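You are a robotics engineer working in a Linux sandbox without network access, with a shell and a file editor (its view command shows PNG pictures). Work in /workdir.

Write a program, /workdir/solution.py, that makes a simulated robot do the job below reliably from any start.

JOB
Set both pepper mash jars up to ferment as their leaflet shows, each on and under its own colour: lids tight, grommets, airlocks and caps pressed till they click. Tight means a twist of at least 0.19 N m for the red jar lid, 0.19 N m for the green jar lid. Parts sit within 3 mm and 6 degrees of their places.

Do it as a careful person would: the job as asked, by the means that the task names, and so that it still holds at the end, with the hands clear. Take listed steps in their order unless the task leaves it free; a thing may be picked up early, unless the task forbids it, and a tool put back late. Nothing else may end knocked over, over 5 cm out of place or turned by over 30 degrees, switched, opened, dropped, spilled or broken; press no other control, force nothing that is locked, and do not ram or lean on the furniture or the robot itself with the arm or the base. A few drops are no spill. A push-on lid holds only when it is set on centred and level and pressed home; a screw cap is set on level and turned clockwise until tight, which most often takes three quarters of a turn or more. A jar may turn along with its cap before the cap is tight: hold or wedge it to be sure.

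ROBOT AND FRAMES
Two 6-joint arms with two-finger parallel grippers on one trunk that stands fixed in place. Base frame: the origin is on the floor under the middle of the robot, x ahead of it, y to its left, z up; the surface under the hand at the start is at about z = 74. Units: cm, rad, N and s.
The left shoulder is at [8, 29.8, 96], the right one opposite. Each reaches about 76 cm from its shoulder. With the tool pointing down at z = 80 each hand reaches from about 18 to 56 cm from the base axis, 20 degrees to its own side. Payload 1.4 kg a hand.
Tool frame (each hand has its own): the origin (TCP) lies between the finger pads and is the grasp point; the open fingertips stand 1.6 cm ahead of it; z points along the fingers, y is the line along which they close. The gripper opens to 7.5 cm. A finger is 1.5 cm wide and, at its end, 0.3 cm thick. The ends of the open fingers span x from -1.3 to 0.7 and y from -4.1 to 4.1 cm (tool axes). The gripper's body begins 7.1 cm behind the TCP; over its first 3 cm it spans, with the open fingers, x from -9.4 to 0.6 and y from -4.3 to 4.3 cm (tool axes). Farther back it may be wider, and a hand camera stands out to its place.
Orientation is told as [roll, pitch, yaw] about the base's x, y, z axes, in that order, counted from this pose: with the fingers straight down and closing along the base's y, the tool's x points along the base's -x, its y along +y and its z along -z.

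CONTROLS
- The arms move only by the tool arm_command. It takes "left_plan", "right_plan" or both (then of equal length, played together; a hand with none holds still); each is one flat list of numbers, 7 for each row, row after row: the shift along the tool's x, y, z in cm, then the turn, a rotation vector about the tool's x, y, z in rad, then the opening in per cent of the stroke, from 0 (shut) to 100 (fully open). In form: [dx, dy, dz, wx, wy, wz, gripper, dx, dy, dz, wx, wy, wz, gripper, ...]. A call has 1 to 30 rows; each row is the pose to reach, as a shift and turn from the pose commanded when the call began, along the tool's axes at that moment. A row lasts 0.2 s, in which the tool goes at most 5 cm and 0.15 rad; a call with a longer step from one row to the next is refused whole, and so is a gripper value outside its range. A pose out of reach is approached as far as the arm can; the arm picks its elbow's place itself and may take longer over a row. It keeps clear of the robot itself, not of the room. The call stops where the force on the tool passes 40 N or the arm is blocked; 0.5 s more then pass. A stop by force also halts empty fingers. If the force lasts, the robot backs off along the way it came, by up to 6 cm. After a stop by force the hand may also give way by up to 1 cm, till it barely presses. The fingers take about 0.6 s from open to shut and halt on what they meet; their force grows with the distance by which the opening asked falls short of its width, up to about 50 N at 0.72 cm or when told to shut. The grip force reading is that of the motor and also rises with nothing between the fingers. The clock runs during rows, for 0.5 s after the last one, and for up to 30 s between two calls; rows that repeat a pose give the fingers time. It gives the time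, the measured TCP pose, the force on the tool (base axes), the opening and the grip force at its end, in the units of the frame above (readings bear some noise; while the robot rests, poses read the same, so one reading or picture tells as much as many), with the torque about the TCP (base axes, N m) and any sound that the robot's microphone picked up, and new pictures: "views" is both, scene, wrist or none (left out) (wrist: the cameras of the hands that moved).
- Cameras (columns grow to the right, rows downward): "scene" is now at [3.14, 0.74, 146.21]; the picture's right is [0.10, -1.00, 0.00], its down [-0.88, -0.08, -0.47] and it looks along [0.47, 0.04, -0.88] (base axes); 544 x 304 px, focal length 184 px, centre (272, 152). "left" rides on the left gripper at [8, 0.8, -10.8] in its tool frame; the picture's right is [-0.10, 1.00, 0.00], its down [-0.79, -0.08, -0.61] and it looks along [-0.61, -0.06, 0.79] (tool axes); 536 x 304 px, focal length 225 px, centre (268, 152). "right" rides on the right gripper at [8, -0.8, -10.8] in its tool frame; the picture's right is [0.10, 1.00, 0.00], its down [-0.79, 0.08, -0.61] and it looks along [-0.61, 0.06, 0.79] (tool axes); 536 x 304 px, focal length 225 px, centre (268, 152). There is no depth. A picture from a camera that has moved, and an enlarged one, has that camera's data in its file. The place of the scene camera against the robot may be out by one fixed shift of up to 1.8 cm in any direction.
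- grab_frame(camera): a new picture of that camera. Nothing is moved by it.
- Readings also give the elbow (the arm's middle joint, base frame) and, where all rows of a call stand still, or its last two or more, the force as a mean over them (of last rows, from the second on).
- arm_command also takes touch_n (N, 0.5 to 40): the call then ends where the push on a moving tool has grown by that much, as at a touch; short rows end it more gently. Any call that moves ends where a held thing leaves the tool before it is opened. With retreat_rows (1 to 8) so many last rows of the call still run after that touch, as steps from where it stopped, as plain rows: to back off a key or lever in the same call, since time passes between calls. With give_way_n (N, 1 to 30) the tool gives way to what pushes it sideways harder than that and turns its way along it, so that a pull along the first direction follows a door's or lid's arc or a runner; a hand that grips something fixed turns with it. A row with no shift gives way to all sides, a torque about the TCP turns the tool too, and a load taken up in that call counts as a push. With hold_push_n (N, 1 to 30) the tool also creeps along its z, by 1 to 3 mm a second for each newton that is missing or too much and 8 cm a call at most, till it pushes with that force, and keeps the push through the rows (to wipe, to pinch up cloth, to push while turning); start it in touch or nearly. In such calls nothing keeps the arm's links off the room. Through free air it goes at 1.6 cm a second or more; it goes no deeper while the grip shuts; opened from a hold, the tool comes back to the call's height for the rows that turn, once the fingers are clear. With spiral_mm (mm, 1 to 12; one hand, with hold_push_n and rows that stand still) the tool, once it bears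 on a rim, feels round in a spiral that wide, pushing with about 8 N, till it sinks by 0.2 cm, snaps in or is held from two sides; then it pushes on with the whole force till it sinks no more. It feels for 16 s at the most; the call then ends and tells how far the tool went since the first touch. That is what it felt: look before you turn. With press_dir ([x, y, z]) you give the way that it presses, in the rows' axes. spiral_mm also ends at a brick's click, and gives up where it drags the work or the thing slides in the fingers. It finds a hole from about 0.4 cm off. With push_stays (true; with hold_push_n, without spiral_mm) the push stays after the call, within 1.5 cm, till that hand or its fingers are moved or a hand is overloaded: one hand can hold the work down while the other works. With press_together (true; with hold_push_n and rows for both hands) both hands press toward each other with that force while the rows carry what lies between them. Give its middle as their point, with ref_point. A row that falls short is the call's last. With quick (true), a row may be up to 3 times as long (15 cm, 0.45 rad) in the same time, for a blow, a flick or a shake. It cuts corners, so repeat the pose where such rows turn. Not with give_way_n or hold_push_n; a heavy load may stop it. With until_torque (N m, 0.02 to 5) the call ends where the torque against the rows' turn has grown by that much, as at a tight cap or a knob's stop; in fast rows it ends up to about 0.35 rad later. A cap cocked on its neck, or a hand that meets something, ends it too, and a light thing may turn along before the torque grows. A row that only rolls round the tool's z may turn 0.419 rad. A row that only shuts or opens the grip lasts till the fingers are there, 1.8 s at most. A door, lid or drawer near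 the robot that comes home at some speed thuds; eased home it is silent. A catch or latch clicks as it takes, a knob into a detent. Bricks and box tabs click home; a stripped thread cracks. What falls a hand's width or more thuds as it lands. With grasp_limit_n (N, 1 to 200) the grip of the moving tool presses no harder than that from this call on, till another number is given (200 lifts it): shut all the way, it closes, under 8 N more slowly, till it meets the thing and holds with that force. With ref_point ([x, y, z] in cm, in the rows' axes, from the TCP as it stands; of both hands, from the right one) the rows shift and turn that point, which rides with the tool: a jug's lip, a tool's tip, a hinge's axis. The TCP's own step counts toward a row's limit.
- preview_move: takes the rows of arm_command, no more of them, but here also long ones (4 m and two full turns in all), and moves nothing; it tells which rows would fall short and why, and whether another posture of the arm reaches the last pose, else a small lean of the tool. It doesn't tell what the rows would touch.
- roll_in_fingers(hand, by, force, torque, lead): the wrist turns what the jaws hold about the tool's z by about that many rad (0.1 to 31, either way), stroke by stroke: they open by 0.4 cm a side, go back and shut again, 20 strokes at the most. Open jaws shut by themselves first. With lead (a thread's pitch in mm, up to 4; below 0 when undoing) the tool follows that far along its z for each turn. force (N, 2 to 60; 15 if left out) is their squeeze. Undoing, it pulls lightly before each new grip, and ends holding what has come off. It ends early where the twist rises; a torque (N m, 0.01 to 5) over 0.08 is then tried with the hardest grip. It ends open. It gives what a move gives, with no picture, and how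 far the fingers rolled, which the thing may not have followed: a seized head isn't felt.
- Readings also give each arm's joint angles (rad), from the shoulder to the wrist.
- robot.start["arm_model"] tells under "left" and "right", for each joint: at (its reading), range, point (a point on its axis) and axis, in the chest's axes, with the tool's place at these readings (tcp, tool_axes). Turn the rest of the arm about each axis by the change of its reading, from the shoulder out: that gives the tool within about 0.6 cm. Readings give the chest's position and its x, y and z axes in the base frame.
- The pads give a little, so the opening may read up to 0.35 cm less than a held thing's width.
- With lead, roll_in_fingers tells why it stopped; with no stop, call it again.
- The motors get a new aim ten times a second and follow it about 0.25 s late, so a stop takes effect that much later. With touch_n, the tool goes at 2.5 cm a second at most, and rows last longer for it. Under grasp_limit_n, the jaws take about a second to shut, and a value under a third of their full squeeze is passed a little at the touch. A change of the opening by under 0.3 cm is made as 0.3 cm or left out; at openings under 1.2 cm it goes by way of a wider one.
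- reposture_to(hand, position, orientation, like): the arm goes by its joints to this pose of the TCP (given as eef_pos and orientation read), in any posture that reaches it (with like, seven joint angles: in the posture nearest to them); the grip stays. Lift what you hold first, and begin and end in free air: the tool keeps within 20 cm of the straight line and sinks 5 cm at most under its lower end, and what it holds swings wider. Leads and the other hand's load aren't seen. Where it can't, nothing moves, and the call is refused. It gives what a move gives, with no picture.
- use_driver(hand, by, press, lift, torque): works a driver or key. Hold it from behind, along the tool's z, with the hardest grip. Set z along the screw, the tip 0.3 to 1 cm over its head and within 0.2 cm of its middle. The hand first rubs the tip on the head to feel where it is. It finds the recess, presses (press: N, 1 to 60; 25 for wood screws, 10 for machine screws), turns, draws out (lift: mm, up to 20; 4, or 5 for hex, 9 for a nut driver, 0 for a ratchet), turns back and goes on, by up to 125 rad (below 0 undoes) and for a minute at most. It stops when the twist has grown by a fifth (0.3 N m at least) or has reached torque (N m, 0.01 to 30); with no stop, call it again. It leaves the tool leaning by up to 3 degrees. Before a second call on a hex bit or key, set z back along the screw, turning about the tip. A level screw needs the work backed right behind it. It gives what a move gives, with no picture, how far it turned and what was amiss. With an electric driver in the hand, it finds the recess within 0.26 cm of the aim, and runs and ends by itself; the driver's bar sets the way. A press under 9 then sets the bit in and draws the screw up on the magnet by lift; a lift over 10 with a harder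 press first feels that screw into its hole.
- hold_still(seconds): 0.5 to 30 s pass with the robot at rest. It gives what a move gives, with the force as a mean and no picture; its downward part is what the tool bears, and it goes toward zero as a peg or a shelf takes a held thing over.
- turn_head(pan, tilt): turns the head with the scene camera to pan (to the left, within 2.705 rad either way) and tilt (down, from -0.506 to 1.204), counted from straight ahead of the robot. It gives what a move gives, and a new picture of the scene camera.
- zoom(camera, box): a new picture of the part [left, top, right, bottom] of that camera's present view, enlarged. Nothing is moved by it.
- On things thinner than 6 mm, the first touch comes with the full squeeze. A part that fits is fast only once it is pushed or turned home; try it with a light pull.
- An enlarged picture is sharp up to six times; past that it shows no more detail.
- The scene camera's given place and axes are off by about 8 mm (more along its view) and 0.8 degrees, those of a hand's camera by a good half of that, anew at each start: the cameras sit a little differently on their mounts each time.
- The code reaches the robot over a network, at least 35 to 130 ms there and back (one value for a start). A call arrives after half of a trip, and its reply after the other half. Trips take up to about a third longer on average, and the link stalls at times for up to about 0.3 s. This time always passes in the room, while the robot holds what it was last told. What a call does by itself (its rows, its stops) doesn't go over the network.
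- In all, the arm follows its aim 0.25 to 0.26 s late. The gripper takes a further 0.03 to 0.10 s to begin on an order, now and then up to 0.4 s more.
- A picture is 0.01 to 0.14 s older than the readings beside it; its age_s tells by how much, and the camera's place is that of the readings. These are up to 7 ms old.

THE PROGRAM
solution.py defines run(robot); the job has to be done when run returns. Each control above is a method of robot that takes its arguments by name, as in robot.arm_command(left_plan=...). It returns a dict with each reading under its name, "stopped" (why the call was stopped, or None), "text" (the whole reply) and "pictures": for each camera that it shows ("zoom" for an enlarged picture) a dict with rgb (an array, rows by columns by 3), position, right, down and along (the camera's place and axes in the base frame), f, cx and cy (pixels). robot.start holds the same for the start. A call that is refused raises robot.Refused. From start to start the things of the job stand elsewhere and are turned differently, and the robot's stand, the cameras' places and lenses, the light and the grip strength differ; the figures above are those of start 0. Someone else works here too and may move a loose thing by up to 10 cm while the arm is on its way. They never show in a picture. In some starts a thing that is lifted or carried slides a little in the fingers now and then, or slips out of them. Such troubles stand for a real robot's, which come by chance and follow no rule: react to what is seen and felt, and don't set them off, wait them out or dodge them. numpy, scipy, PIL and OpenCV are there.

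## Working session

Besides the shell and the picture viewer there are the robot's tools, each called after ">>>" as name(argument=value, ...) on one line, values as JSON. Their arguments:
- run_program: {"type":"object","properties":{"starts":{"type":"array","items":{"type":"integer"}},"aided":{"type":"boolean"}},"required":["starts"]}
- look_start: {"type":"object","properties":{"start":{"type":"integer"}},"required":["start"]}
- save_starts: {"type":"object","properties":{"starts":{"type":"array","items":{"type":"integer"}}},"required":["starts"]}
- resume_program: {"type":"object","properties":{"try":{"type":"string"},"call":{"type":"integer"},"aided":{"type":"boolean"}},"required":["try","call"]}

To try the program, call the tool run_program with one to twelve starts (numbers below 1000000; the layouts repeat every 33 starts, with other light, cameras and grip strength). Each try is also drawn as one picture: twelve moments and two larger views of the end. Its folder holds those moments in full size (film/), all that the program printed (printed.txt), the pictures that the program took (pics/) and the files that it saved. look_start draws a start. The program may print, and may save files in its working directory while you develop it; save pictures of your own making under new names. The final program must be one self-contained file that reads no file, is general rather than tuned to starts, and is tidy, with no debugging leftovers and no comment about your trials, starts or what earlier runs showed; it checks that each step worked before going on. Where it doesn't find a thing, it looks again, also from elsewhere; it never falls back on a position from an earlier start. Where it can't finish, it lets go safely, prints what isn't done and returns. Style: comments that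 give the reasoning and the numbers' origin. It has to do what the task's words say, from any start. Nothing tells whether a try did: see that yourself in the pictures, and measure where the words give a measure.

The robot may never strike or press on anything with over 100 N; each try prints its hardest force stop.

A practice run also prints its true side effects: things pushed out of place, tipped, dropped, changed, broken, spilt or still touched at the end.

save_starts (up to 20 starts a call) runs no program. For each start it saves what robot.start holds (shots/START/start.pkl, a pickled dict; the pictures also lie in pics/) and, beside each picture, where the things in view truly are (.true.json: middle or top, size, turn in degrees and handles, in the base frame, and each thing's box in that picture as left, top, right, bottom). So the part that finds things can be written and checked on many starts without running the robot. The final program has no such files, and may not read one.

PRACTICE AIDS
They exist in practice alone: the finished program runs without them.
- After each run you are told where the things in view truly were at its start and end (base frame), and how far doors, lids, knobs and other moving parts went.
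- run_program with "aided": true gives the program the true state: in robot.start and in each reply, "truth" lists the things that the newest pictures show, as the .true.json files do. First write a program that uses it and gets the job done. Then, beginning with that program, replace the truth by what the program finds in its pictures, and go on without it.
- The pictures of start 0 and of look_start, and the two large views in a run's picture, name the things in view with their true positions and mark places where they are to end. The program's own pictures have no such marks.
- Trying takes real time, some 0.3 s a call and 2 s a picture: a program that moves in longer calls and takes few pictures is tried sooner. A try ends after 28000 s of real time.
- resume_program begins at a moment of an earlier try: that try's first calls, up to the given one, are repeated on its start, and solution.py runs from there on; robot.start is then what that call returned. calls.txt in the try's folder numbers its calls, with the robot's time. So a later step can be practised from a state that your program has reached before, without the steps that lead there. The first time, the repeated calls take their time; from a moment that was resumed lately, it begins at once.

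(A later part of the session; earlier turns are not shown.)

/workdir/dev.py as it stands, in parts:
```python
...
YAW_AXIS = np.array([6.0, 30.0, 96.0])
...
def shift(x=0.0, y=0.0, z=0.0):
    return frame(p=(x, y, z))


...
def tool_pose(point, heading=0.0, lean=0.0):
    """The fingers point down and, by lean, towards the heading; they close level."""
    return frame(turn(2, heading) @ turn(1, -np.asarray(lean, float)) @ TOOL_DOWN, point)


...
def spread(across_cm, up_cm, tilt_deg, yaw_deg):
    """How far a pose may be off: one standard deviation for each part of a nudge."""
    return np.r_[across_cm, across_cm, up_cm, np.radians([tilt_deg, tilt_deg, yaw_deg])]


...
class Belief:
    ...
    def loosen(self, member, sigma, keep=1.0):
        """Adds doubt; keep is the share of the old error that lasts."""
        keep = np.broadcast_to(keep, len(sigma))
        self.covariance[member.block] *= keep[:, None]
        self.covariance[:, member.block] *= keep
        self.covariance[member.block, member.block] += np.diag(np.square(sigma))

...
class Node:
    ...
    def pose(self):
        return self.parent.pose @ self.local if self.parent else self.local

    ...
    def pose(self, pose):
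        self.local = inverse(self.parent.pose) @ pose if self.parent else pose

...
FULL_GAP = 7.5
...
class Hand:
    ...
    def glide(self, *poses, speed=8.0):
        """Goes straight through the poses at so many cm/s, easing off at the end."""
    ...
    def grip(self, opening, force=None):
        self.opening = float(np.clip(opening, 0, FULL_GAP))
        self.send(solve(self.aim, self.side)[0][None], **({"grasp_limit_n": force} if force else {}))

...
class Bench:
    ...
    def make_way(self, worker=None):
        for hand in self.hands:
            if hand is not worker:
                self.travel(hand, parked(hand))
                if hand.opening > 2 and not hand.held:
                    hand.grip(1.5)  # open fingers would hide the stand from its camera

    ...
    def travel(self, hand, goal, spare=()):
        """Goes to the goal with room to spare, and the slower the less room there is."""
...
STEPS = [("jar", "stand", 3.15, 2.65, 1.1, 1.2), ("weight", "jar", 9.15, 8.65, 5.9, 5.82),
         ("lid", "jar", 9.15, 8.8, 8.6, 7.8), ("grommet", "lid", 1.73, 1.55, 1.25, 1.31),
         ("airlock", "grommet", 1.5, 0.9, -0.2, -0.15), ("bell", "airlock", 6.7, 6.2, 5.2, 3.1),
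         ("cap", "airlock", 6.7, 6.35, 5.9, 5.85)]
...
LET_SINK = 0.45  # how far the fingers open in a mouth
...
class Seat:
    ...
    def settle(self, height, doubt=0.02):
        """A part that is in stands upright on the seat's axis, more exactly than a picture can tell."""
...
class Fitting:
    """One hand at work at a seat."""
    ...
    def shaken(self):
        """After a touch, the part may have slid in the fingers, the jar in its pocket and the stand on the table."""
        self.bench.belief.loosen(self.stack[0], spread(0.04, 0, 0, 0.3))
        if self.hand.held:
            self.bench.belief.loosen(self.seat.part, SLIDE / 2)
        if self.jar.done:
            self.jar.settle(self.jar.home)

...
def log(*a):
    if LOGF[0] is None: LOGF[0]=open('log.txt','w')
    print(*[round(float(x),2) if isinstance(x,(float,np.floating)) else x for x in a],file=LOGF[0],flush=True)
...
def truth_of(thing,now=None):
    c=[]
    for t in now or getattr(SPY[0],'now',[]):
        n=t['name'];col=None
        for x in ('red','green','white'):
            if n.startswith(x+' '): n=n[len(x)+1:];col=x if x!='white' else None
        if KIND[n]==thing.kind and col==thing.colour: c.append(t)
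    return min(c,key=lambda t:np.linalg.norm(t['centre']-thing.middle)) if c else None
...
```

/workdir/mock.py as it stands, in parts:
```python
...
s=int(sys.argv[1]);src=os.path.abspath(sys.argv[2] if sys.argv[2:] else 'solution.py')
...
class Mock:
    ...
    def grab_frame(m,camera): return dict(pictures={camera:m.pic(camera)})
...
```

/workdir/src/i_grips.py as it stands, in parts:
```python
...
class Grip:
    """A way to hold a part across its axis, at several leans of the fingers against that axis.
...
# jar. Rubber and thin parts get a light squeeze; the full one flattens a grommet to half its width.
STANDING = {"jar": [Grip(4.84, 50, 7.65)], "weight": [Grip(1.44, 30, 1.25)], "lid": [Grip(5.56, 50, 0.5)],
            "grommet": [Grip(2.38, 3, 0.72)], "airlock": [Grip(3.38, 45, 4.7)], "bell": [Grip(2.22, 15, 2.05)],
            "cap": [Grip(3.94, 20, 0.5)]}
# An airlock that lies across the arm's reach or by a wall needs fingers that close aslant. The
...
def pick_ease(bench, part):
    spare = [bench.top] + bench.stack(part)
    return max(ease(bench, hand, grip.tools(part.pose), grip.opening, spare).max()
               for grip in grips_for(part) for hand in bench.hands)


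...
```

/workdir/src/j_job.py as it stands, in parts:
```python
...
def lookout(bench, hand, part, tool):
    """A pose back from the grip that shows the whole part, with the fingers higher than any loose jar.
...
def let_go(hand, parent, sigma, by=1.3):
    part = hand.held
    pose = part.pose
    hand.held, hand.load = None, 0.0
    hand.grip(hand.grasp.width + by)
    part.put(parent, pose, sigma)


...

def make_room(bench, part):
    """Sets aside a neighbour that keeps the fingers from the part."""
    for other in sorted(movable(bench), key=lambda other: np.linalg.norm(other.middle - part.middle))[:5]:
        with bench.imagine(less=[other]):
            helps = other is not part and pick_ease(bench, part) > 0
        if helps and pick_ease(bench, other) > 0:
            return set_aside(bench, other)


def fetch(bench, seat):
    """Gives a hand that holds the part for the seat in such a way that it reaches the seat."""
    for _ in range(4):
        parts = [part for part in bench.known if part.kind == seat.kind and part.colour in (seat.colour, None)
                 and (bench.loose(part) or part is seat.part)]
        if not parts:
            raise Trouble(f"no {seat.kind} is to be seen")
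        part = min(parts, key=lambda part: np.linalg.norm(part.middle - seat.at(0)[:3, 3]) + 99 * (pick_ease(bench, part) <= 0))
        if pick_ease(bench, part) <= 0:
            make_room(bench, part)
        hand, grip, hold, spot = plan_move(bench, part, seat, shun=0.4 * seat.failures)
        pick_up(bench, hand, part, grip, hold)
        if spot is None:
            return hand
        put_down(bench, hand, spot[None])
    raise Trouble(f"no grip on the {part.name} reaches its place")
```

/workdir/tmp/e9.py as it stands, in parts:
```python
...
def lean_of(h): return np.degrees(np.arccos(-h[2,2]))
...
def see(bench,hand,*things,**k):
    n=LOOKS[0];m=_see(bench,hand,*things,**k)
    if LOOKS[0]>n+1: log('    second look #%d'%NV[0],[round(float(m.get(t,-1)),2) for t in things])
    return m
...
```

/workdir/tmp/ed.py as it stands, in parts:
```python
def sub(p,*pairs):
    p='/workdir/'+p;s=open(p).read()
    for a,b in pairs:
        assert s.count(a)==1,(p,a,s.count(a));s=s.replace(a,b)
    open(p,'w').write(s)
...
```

```bash
cd /workdir && cat tmp/devtools.py ed.py tmp/ed.py 2>/dev/null; cat ex.sh mk.sh; sed -n 20,48p src/h_bench.py
```

```text
import pickle,time,os
from PIL import Image,ImageDraw
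np.set_printoptions(precision=2,suppress=True,linewidth=200)
KIND={'jar stand':'stand','airlock rack':'rack','jar lid':'lid','grommet':'grommet','airlock cap':'cap','airlock bell':'bell','glass weight':'weight','mash jar':'jar','airlock':'airlock','airlock leaflet':'leaflet'}
def true_list(ts):
    out=[]
    for t in ts:
        n=t['name'];col=None
        for c in ('red','green','white'):
            if n.startswith(c+' '): n=n[len(c)+1:];col=c if c!='white' else None
        k=KIND[n];R=turn(2,np.radians(t['yaw']))
        if k=='leaflet':
            R=turn(2,np.radians(wrap(t['yaw']+90,180)));P=frame(R@turn(1,np.radians(30)),np.r_[t['centre'][:2],74]-R[:,0]*9.65)
        elif t['tilt']>45:
            R=R@turn(1,-np.pi/2);P=frame(R,np.array(t['centre'])-R@SHAPES[k].middle)
        else: P=frame(R,[t['centre'][0],t['centre'][1],t['foot_top_z'][0]])
        out.append((k,col,P))
    return out
def draw(view,things,scale=2,gam=0.6,others=None):
    im=Image.fromarray((255*(view.rgb/255.)**gam).astype(np.uint8)).resize((int(view.width*scale),int(view.height*scale)),Image.BICUBIC);d=ImageDraw.Draw(im)
    for t in things:
        l,_=visible_edges(view,t,things if others is None else others,6/view.scale(t))
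        for u in (view.project(carry(t.pose,l))+0.5)*scale: d.ellipse([u[0]-1,u[1]-1,u[0]+.5,u[1]+.5],fill='yellow')
    for c in cv2.findContours(view.covered,cv2.RETR_LIST,cv2.CHAIN_APPROX_SIMPLE)[0]:
        if len(c)>2: d.polygon([tuple(u) for u in (c[:,0]+.5)*scale],outline='cyan')
    return im
def TP(p,yaw=0,tilt=0): return tool_pose(p,np.radians(yaw),np.radians(tilt))
class Fake:
    def __init__(s,start): s.start=start
def fake_bench(start,T,extent=None):
    b=Bench.__new__(Bench);b.robot=Fake(start);b.belief=Belief();b.hands=[Hand(b.robot,b.belief,n) for n in SIDE];b.table=Node(b.belief,None,np.eye(4),np.zeros(6));b.random=np.random.default_rng(0)
    b.parts=b.known=[Thing(b.table,k,c,P,spread(.1,.02,.1,1)) for k,c,P in T];b.extent=extent;b.stand=[p for p in b.parts if p.kind=='stand'][0];b.furnish()
    for h in b.hands: h.read_angles=solve(parked(h),h.side)[0];h.aim=h.read=parked(h);h.nudge(np.zeros(12))
    return b
LOGF=[None]
def log(*a):
    if LOGF[0] is None: LOGF[0]=open('log.txt','w')
    print(*[round(float(x),2) if isinstance(x,(float,np.floating)) else x for x in a],file=LOGF[0],flush=True)
class Spy:
    """Wraps the robot: keeps the newest truth, logs unusual lines."""
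    def __init__(s,robot):
        s.r=robot;s.Refused=robot.Refused;s.start=robot.start;s.last=robot.start;s.clock=0;s.calls=0;s.now=[];SPY[0]=s
        import sys,types
        m=sys.modules['dev']=types.ModuleType('dev');m.__dict__.update(globals())
        for v in globals().values():
            if isinstance(v,type) and v.__module__==Spy.__init__.__globals__['__name__']: v.__module__='dev'
    def __reduce_ex__(s,p): return (Fake,(None,))
    def __getattr__(s,n):
        f=getattr(s.r,n)
        def g(**k):
            r=f(**k);s.calls+=1
            if 'clock' in r: s.last=r;s.clock=r['clock']
            if isinstance(r.get('truth'),list): s.now=r['truth']
            if r.get('heard'): log('   [%.0f] heard'%s.clock,r['heard'])
            if r.get('stopped'): log('   [%.0f] STOP'%s.clock,r['stopped'])
            return r
        return g
SPY=[None]
def truth_of(thing,now=None):
    c=[]
    for t in now or getattr(SPY[0],'now',[]):
        n=t['name'];col=None
        for x in ('red','green','white'):
            if n.startswith(x+' '): n=n[len(x)+1:];col=x if x!='white' else None
        if KIND[n]==thing.kind and col==thing.colour: c.append(t)
    return min(c,key=lambda t:np.linalg.norm(t['centre']-thing.middle)) if c else None
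_fit=fit;NV=[0];ONCE=[0]
def fit(views,things,scenery,focus=None):
    if not SPY[0] or ONCE[0]>1: return _fit(views,things,scenery,focus)
    ONCE[0]*=2
    import gzip
    NV[0]+=1;os.makedirs('ov',exist_ok=True);sm=[v.__dict__.pop('smooth') for v in views]
    with gzip.open('ov/%03d.pkl'%NV[0],'wb',1) as f: pickle.dump((views,things,scenery,getattr(SPY[0],'now',[])),f)
    for v,x in zip(views,sm): v.smooth=x
    m=_fit(views,things,scenery,focus)
    ims=[draw(v,[t for t in things if 'finger' not in t.kind or t.parent is v.camera.parent],1 if v.width>600 else 1.4,others=scenery) for v in [views[0]]+[v for v in views[1:2] if v.camera is not views[0].camera]]
    o=Image.new('RGB',(sum(i.width for i in ims),ims[0].height))
    for k,i in enumerate(ims): o.paste(i,(k*ims[0].width,0))
    o.save('ov/%03d.jpg'%NV[0],quality=85)
    return m
def load_fit(run,n):
    import gzip
    views,things,scenery,now=pickle.load(gzip.open(f'runs/{run}/ov/{n:03d}.pkl'))
    for v in views: v.smooth=cv2.GaussianBlur(v.rgb.astype(np.float32),(0,0),.8)
    for t in views[0].camera.belief.members:
        if isinstance(t,Thing):
            if t.kind in SHAPES and t.kind not in ('top','walls','plate'): t.shape=SHAPES[t.kind]
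    return views,things,scenery,now
_send=Hand.send
def send(s,aims,**o):
    a0,r0=solve(s.aim,s.side)[0],s.read_angles
    try: return _send(s,aims,**o)
    finally:
        if SPY[0]:
            r=SPY[0].last
            with open('moves.pkl','ab') as f: pickle.dump(dict(t=SPY[0].clock,n=NV[0],side=s.side,a0=a0,r0=r0,aims=np.array(aims),read=s.read_angles,F=r[s.name+'_contact_force'],M=r[s.name+'_moment'],held=s.held and s.held.kind,gap=s.gap,who=[f.name for f in __import__('traceback').extract_stack()[-4:-1]]),f)
Hand.send=send
def load_moves(run):
    f=open(f'runs/{run}/moves.pkl','rb');o=[]
    while f.peek(1): o.append(pickle.load(f))
    return o
def bench_from(run,n):
    views,things,scenery,now=load_fit(run,n);b=Bench.__new__(Bench);b.belief=views[0].camera.belief;M=b.belief.members;b.random=np.random.default_rng(0)
    b.hands=[m for m in M if isinstance(m,Hand)];T=[m for m in M if isinstance(m,Thing)];b.parts=[t for t in T if (t.kind,t.colour) in PARTS];b.known=[t for t in scenery if t in b.parts or t.kind=='leaflet']
    if not any(t.kind=='top' for t in T): b.table=b.parts[0].parent;b.views=views;b.now=now;b.stand=b.parts[0];b.known=[t for t in scenery];return b
    b.top,b.walls,b.plate=[[t for t in T if t.kind==k][-1] for k in ('top','walls','plate')];b.table=b.top.parent;b.extent=b.top.shape.boxes[0][:,:2];b.views=views;b.now=now;b.stand=[p for p in b.parts if p.kind=='stand'][0];b.to_come=[t for t in T if t.kind=='finished jar'][-2:]
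    return b
def part_of(b,name): return [p for p in b.parts if p.name==name]
def sub(p,*pairs):
    p='/workdir/'+p;s=open(p).read()
    for a,b in pairs:
        assert s.count(a)==1,(p,a,s.count(a));s=s.replace(a,b)
    open(p,'w').write(s)
def cut(p,a,b,new):
    p='/workdir/'+p;s=open(p).read();i=s.index(a);j=s.index(b,i) if b else len(s);open(p,'w').write(s[:i]+new+s[j:])
cat dev.py $1 | grep -v "^from mont" > solution.py
cat src/*.py tmp/devtools.py > dev.py
PARTS = ([("stand", None), ("rack", None), ("rack", None)]
         + [(kind, colour) for kind in ("lid", "cap", "jar", "grommet", "airlock") for colour in ("red", "green")]
         + [("weight", None), ("weight", None), ("bell", None), ("bell", None)])  # the surest finds first


def balls(q, side):
    frames = links(q, side)
    return np.stack([(frames[link] @ np.r_[centre, 1.0])[..., :3] for link, centre, _ in BALLS], -2)


def parked(hand):
    """High and to the side, where an arm hides nothing from the scene camera and its own camera sees the stand."""
    return tool_pose((24, 32 * hand.side - 1, 111), -0.2 * hand.side, np.radians(36))


class Bench:
    def __init__(self, robot):
        self.robot, self.belief = robot, Belief()
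        self.hands = [Hand(robot, self.belief, name) for name in SIDE]
        # The scene camera's error along the table is booked on the table and all that is on it.
        self.table = Node(self.belief, None, np.eye(4), spread(0.9, 0, 0, 0.7))
        self.parts = [Thing(self.table, kind, colour, np.eye(4), np.zeros(6)) for kind, colour in PARTS]
        self.stand, self.known = self.parts[0], []
        self.random = np.random.default_rng(0)
        for hand in self.hands:
            fit([self.view(hand, hand.picture)], hand.fingers, [])
            hand.glide(parked(hand), speed=15)
        picture = robot.turn_head(pan=0.13, tilt=0.98)["pictures"]["scene"]
        self.camera = Node(self.belief, self.table, camera_pose(picture), spread(0.01, 0.8, 0.7, 0.01))
```

```bash
cd /workdir && grep -A22 "== green weight" runs/029_start39/log.txt | cut -c1-170; grep -A22 "== red weight" runs/029_start42/log.txt | cut -c1-170
```

```text
== green weight t207 call 175
  pick weight [29.11  1.56 75.08] right [ 1. 20.  0.  1.] #49
    picked gap 1.34 hold err [-0.01 -0.08 -0.02 -0.36 -0.28 -0.2 ] t227
  at seat right lean 20 gap 1.34 stroke 0 r 49
  look t231 est [-0.16 -0.14] z 10.73 tilt 0.2 | true [-0.2 -0.1] z 10.60 tilt 0/0 #54 met 0.79 0.56
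  look t234 est [-0.31 -0.27] z 9.26 tilt 0.9 | true [-0.3 -0.2] z 9.10 tilt 1/0 #55 met 0.75 0.58
  look t241 est [0.08 0.01] z 9.46 tilt 0.9 | true [0.1 0.1] z 9.40 tilt 0/0 #56 met 0.77 0.63
  sunk(aim 0, 2) True t245 est [-0.14 -0.15] z 8.29 tilt 1.9  
  look t247 est [-0.06 -0.04] z 6.73 tilt 0.4 | true [-0.1  0. ] z 6.60 tilt 1/0 #57 met 0.80 0.55
  look t249 est [0.04 0.04] z 6.74 tilt 0.1 | true [0.  0.1] z 6.60 tilt 1/0 #58 met 0.77 0.54
  before release t249 est [0.04 0.04] z 6.74 tilt 0.1 | true [0.  0.1] z 6.60 tilt 1/0 #58 met -1.00 -1.00
  look t255 est [ 0.18 -0.  ] z 5.94 tilt 0.0 | true [0.3 0. ] z 5.80 tilt 0/0 #59 met 0.71 0.47
== red lid t255 call 218
  pick red lid [39.81 25.   74.85] right [ 0.91 45.    0.    0.97] #59
    picked gap 5.47 hold err [-0.09 -0.06 -0.12  0.11  0.42  0.27] t274
  at seat right lean 45 gap 5.47 stroke 108 r 57
  look t280 est [-0.17 -0.2 ] z 10.25 tilt 0.7 | true [-0.2 -0.2] z 10.20 tilt 1/0 yaw 55 180 #64 met 0.98 0.74
  look t282 est [-0.07 -0.08] z 9.40 tilt 0.7 | true [-0.1 -0.1] z 9.40 tilt 1/0 yaw 55 180 #65 met 0.95 0.71
  look t287 est [0.11 0.04] z 9.63 tilt 0.7 | true [0.1 0.1] z 9.60 tilt 1/0 yaw 55 180 #66 met 0.96 0.76
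  sunk(aim 0, 2) True t290 est [-0.1 -0.1] z 8.65 tilt 0.2  
    twist 17 18 12 14 18 13 11 17 12 15 14 14 19 14 z 8.03
  look t309 est [ 0.01 -0.01] z 8.31 tilt 0.0 | true [0. 0.] z 8.30 tilt 0/0 yaw -53 178 #67 met 0.94 0.73
    twist 14 14 17 12 13 12 8 13 18 15 18 12 17 12 z 7.94
== red weight t130 call 110
  pick weight [41.44 -6.9  75.08] right [ 0.95 45.    0.    0.94] #34
    picked gap 1.33 hold err [ 0.15  0.08 -0.04 -0.14  0.13 -0.16] t150
  at seat right lean 45 gap 1.33 stroke 0 r 62
  look t154 est [-0.2   0.13] z 10.39 tilt 1.1 | true [-0.3  0.1] z 10.20 tilt 1/0 #39 met 0.75 0.60
  look t157 est [-0.27  0.08] z 9.41 tilt 0.9 | true [-0.3  0. ] z 9.20 tilt 1/0 #40 met 0.69 0.47
  look t163 est [0.03 0.03] z 9.76 tilt 1.0 | true [ 0.  -0.1] z 9.60 tilt 1/0 #41 met 0.71 0.45
  look t166 est [0.05 0.05] z 9.76 tilt 1.0 | true [0. 0.] z 9.60 tilt 1/0 #42 met 0.73 0.58
  sunk(aim 0, 6) False t174 est [-0.17 -0.07] z 7.90 tilt 1.1  
  look t176 est [-0.18 -0.07] z 7.02 tilt 0.6 | true [-0.2 -0.2] z 6.80 tilt 1/0 #43 met 0.64 0.55
  look t178 est [-0.18 -0.06] z 6.90 tilt 0.7 | true [-0.2 -0.2] z 6.70 tilt 1/0 #44 met 0.70 0.51
  look t180 est [ 0.05 -0.05] z 6.97 tilt 0.5 | true [ 0.  -0.1] z 6.80 tilt 1/0 #45 met 0.65 0.56
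  look t182 est [-0.05 -0.01] z 6.92 tilt 0.4 | true [-0.1 -0.1] z 6.80 tilt 1/0 #46 met 0.67 0.50
  before release t182 est [-0.05 -0.01] z 6.92 tilt 0.4 | true [-0.1 -0.1] z 6.80 tilt 1/0 #46 met -1.00 -1.00
  look t188 est [-0.1 -0.1] z 5.93 tilt 0.0 | true [-0.2 -0.3] z 5.80 tilt 0/0 #47 met 0.72 0.40
== green weight t188 call 170
  pick weight [33.98 -7.27 75.08] right [ 0.99 30.    0.    0.99] #47
    picked gap 1.34 hold err [-0.03 -0.05 -0.08 -0.22  0.18 -0.03] t204
  at seat right lean 30 gap 1.34 stroke 0 r 56
  look t209 est [-0.45  0.31] z 10.48 tilt 0.9 | true [-0.5  0.5] z 10.30 tilt 1/0 #52 met 0.78 0.42
  look t212 est [-0.29  0.14] z 9.82 tilt 0.6 | true [-0.3  0.3] z 9.70 tilt 0/0 #53 met 0.79 0.41
  look t218 est [0.07 0.07] z 9.35 tilt 0.9 | true [0.1 0.2] z 9.20 tilt 1/0 #54 met 0.76 0.44
  sunk(aim 0, 2) True t221 est [-0.25 -0.11] z 8.17 tilt 0.8  
```

```bash
cd /workdir && cat > tmp/x.py <<'E'
from ed import *
sub('src/i_grips.py',('''STANDING = {"jar": [Grip(4.84, 50, 7.65)], "weight": [Grip(1.44, 30, 1.25)], "lid": [Grip(5.56, 50, 0.5)],
            "grommet": [Grip(2.38, 3, 0.72)], "airlock": [Grip(3.38, 45, 4.7)], "bell": [Grip(2.22, 15, 2.05)],
            "cap": [Grip(3.94, 20, 0.5)]}''','''STANDING = {"jar": [Grip(4.84, 50, 7.65), Grip(4.84, 50, 8.3, np.arange(58, 81, 2))],
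            "weight": [Grip(1.44, 30, 1.45)], "lid": [Grip(5.56, 50, 0.5)], "grommet": [Grip(2.38, 3, 0.72)],
            "airlock": [Grip(3.38, 45, 4.7)], "bell": [Grip(2.22, 15, 2.05)], "cap": [Grip(3.94, 20, 0.5)]}'''))
sub('src/j_job.py',('''def make_room(bench, part):''','''def inspect(bench, part):
    """From afar a part's place is known to a centimetre or so, which may decide whether it can be reached."""
    hand = min(bench.hands, key=lambda hand: np.linalg.norm(part.middle - YAW_AXIS * [1, hand.side, 1]))
    outward = (part.middle - YAW_AXIS * [1, hand.side, 1])[:2]
    bench.make_way(hand)
    hand.opening = FULL_GAP
    bench.travel(hand, lookout(bench, hand, part, tool_pose(part.middle, np.arctan2(*outward[::-1]), np.radians(55))))
    bench.belief.loosen(part, spread(1.0, 0, 0, 3))
    see(bench, hand, part, wide=True)


def make_room(bench, part):'''),
('''        if pick_ease(bench, part) <= 0:
            make_room(bench, part)
''','''        for remedy in (inspect, make_room):
            if pick_ease(bench, part) <= 0:
                remedy(bench, part)
'''))
E
./py tmp/x.py; cat > tmp/e11.py <<'E'
# weight release experiment
def woff(s):
    s.bench.robot.grab_frame(camera=s.hand.name);j=truth_of(s.seat.host);t=truth_of(s.seat.part)
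    return np.rint(10*(np.array(t['centre'])-j['centre'])[:2]).astype(int).tolist()+[round(t['foot_top_z'][0]-j['foot_top_z'][0],1),t['tilt']]
_rel3=Fitting.release
def rel3(s):
    if s.seat.kind!='weight': return _rel3(s)
    hand,seat=s.hand,s.seat;o=[woff(s)];soft=seat.colour=='green'
    if soft: hand.grip(0,2);o.append(woff(s))
    let_go(hand, seat.host, np.zeros(6), by=LET_SINK);o.append(woff(s))
    seat.settle(seat.home, doubt=0.2)
    hand.glide(shift(z=2.5) @ hand.pose, speed=2.5);o.append(woff(s))
    s.shaken();log('REL',soft,'lean %.0f'%lean_of(s.hold),'y',hand.pose[:2,1].round(1),*o)
Fitting.release=rel3
STEPS[2:]=[]
E
sh mk.sh; cat tmp/e9.py tmp/e11.py > tmp/e_.py; sh ex.sh tmp/e_.py; ./py mock.py 2 2>&1 | tail -3
```

```text
sim 150 s, 80 pictures, real 25 s
```

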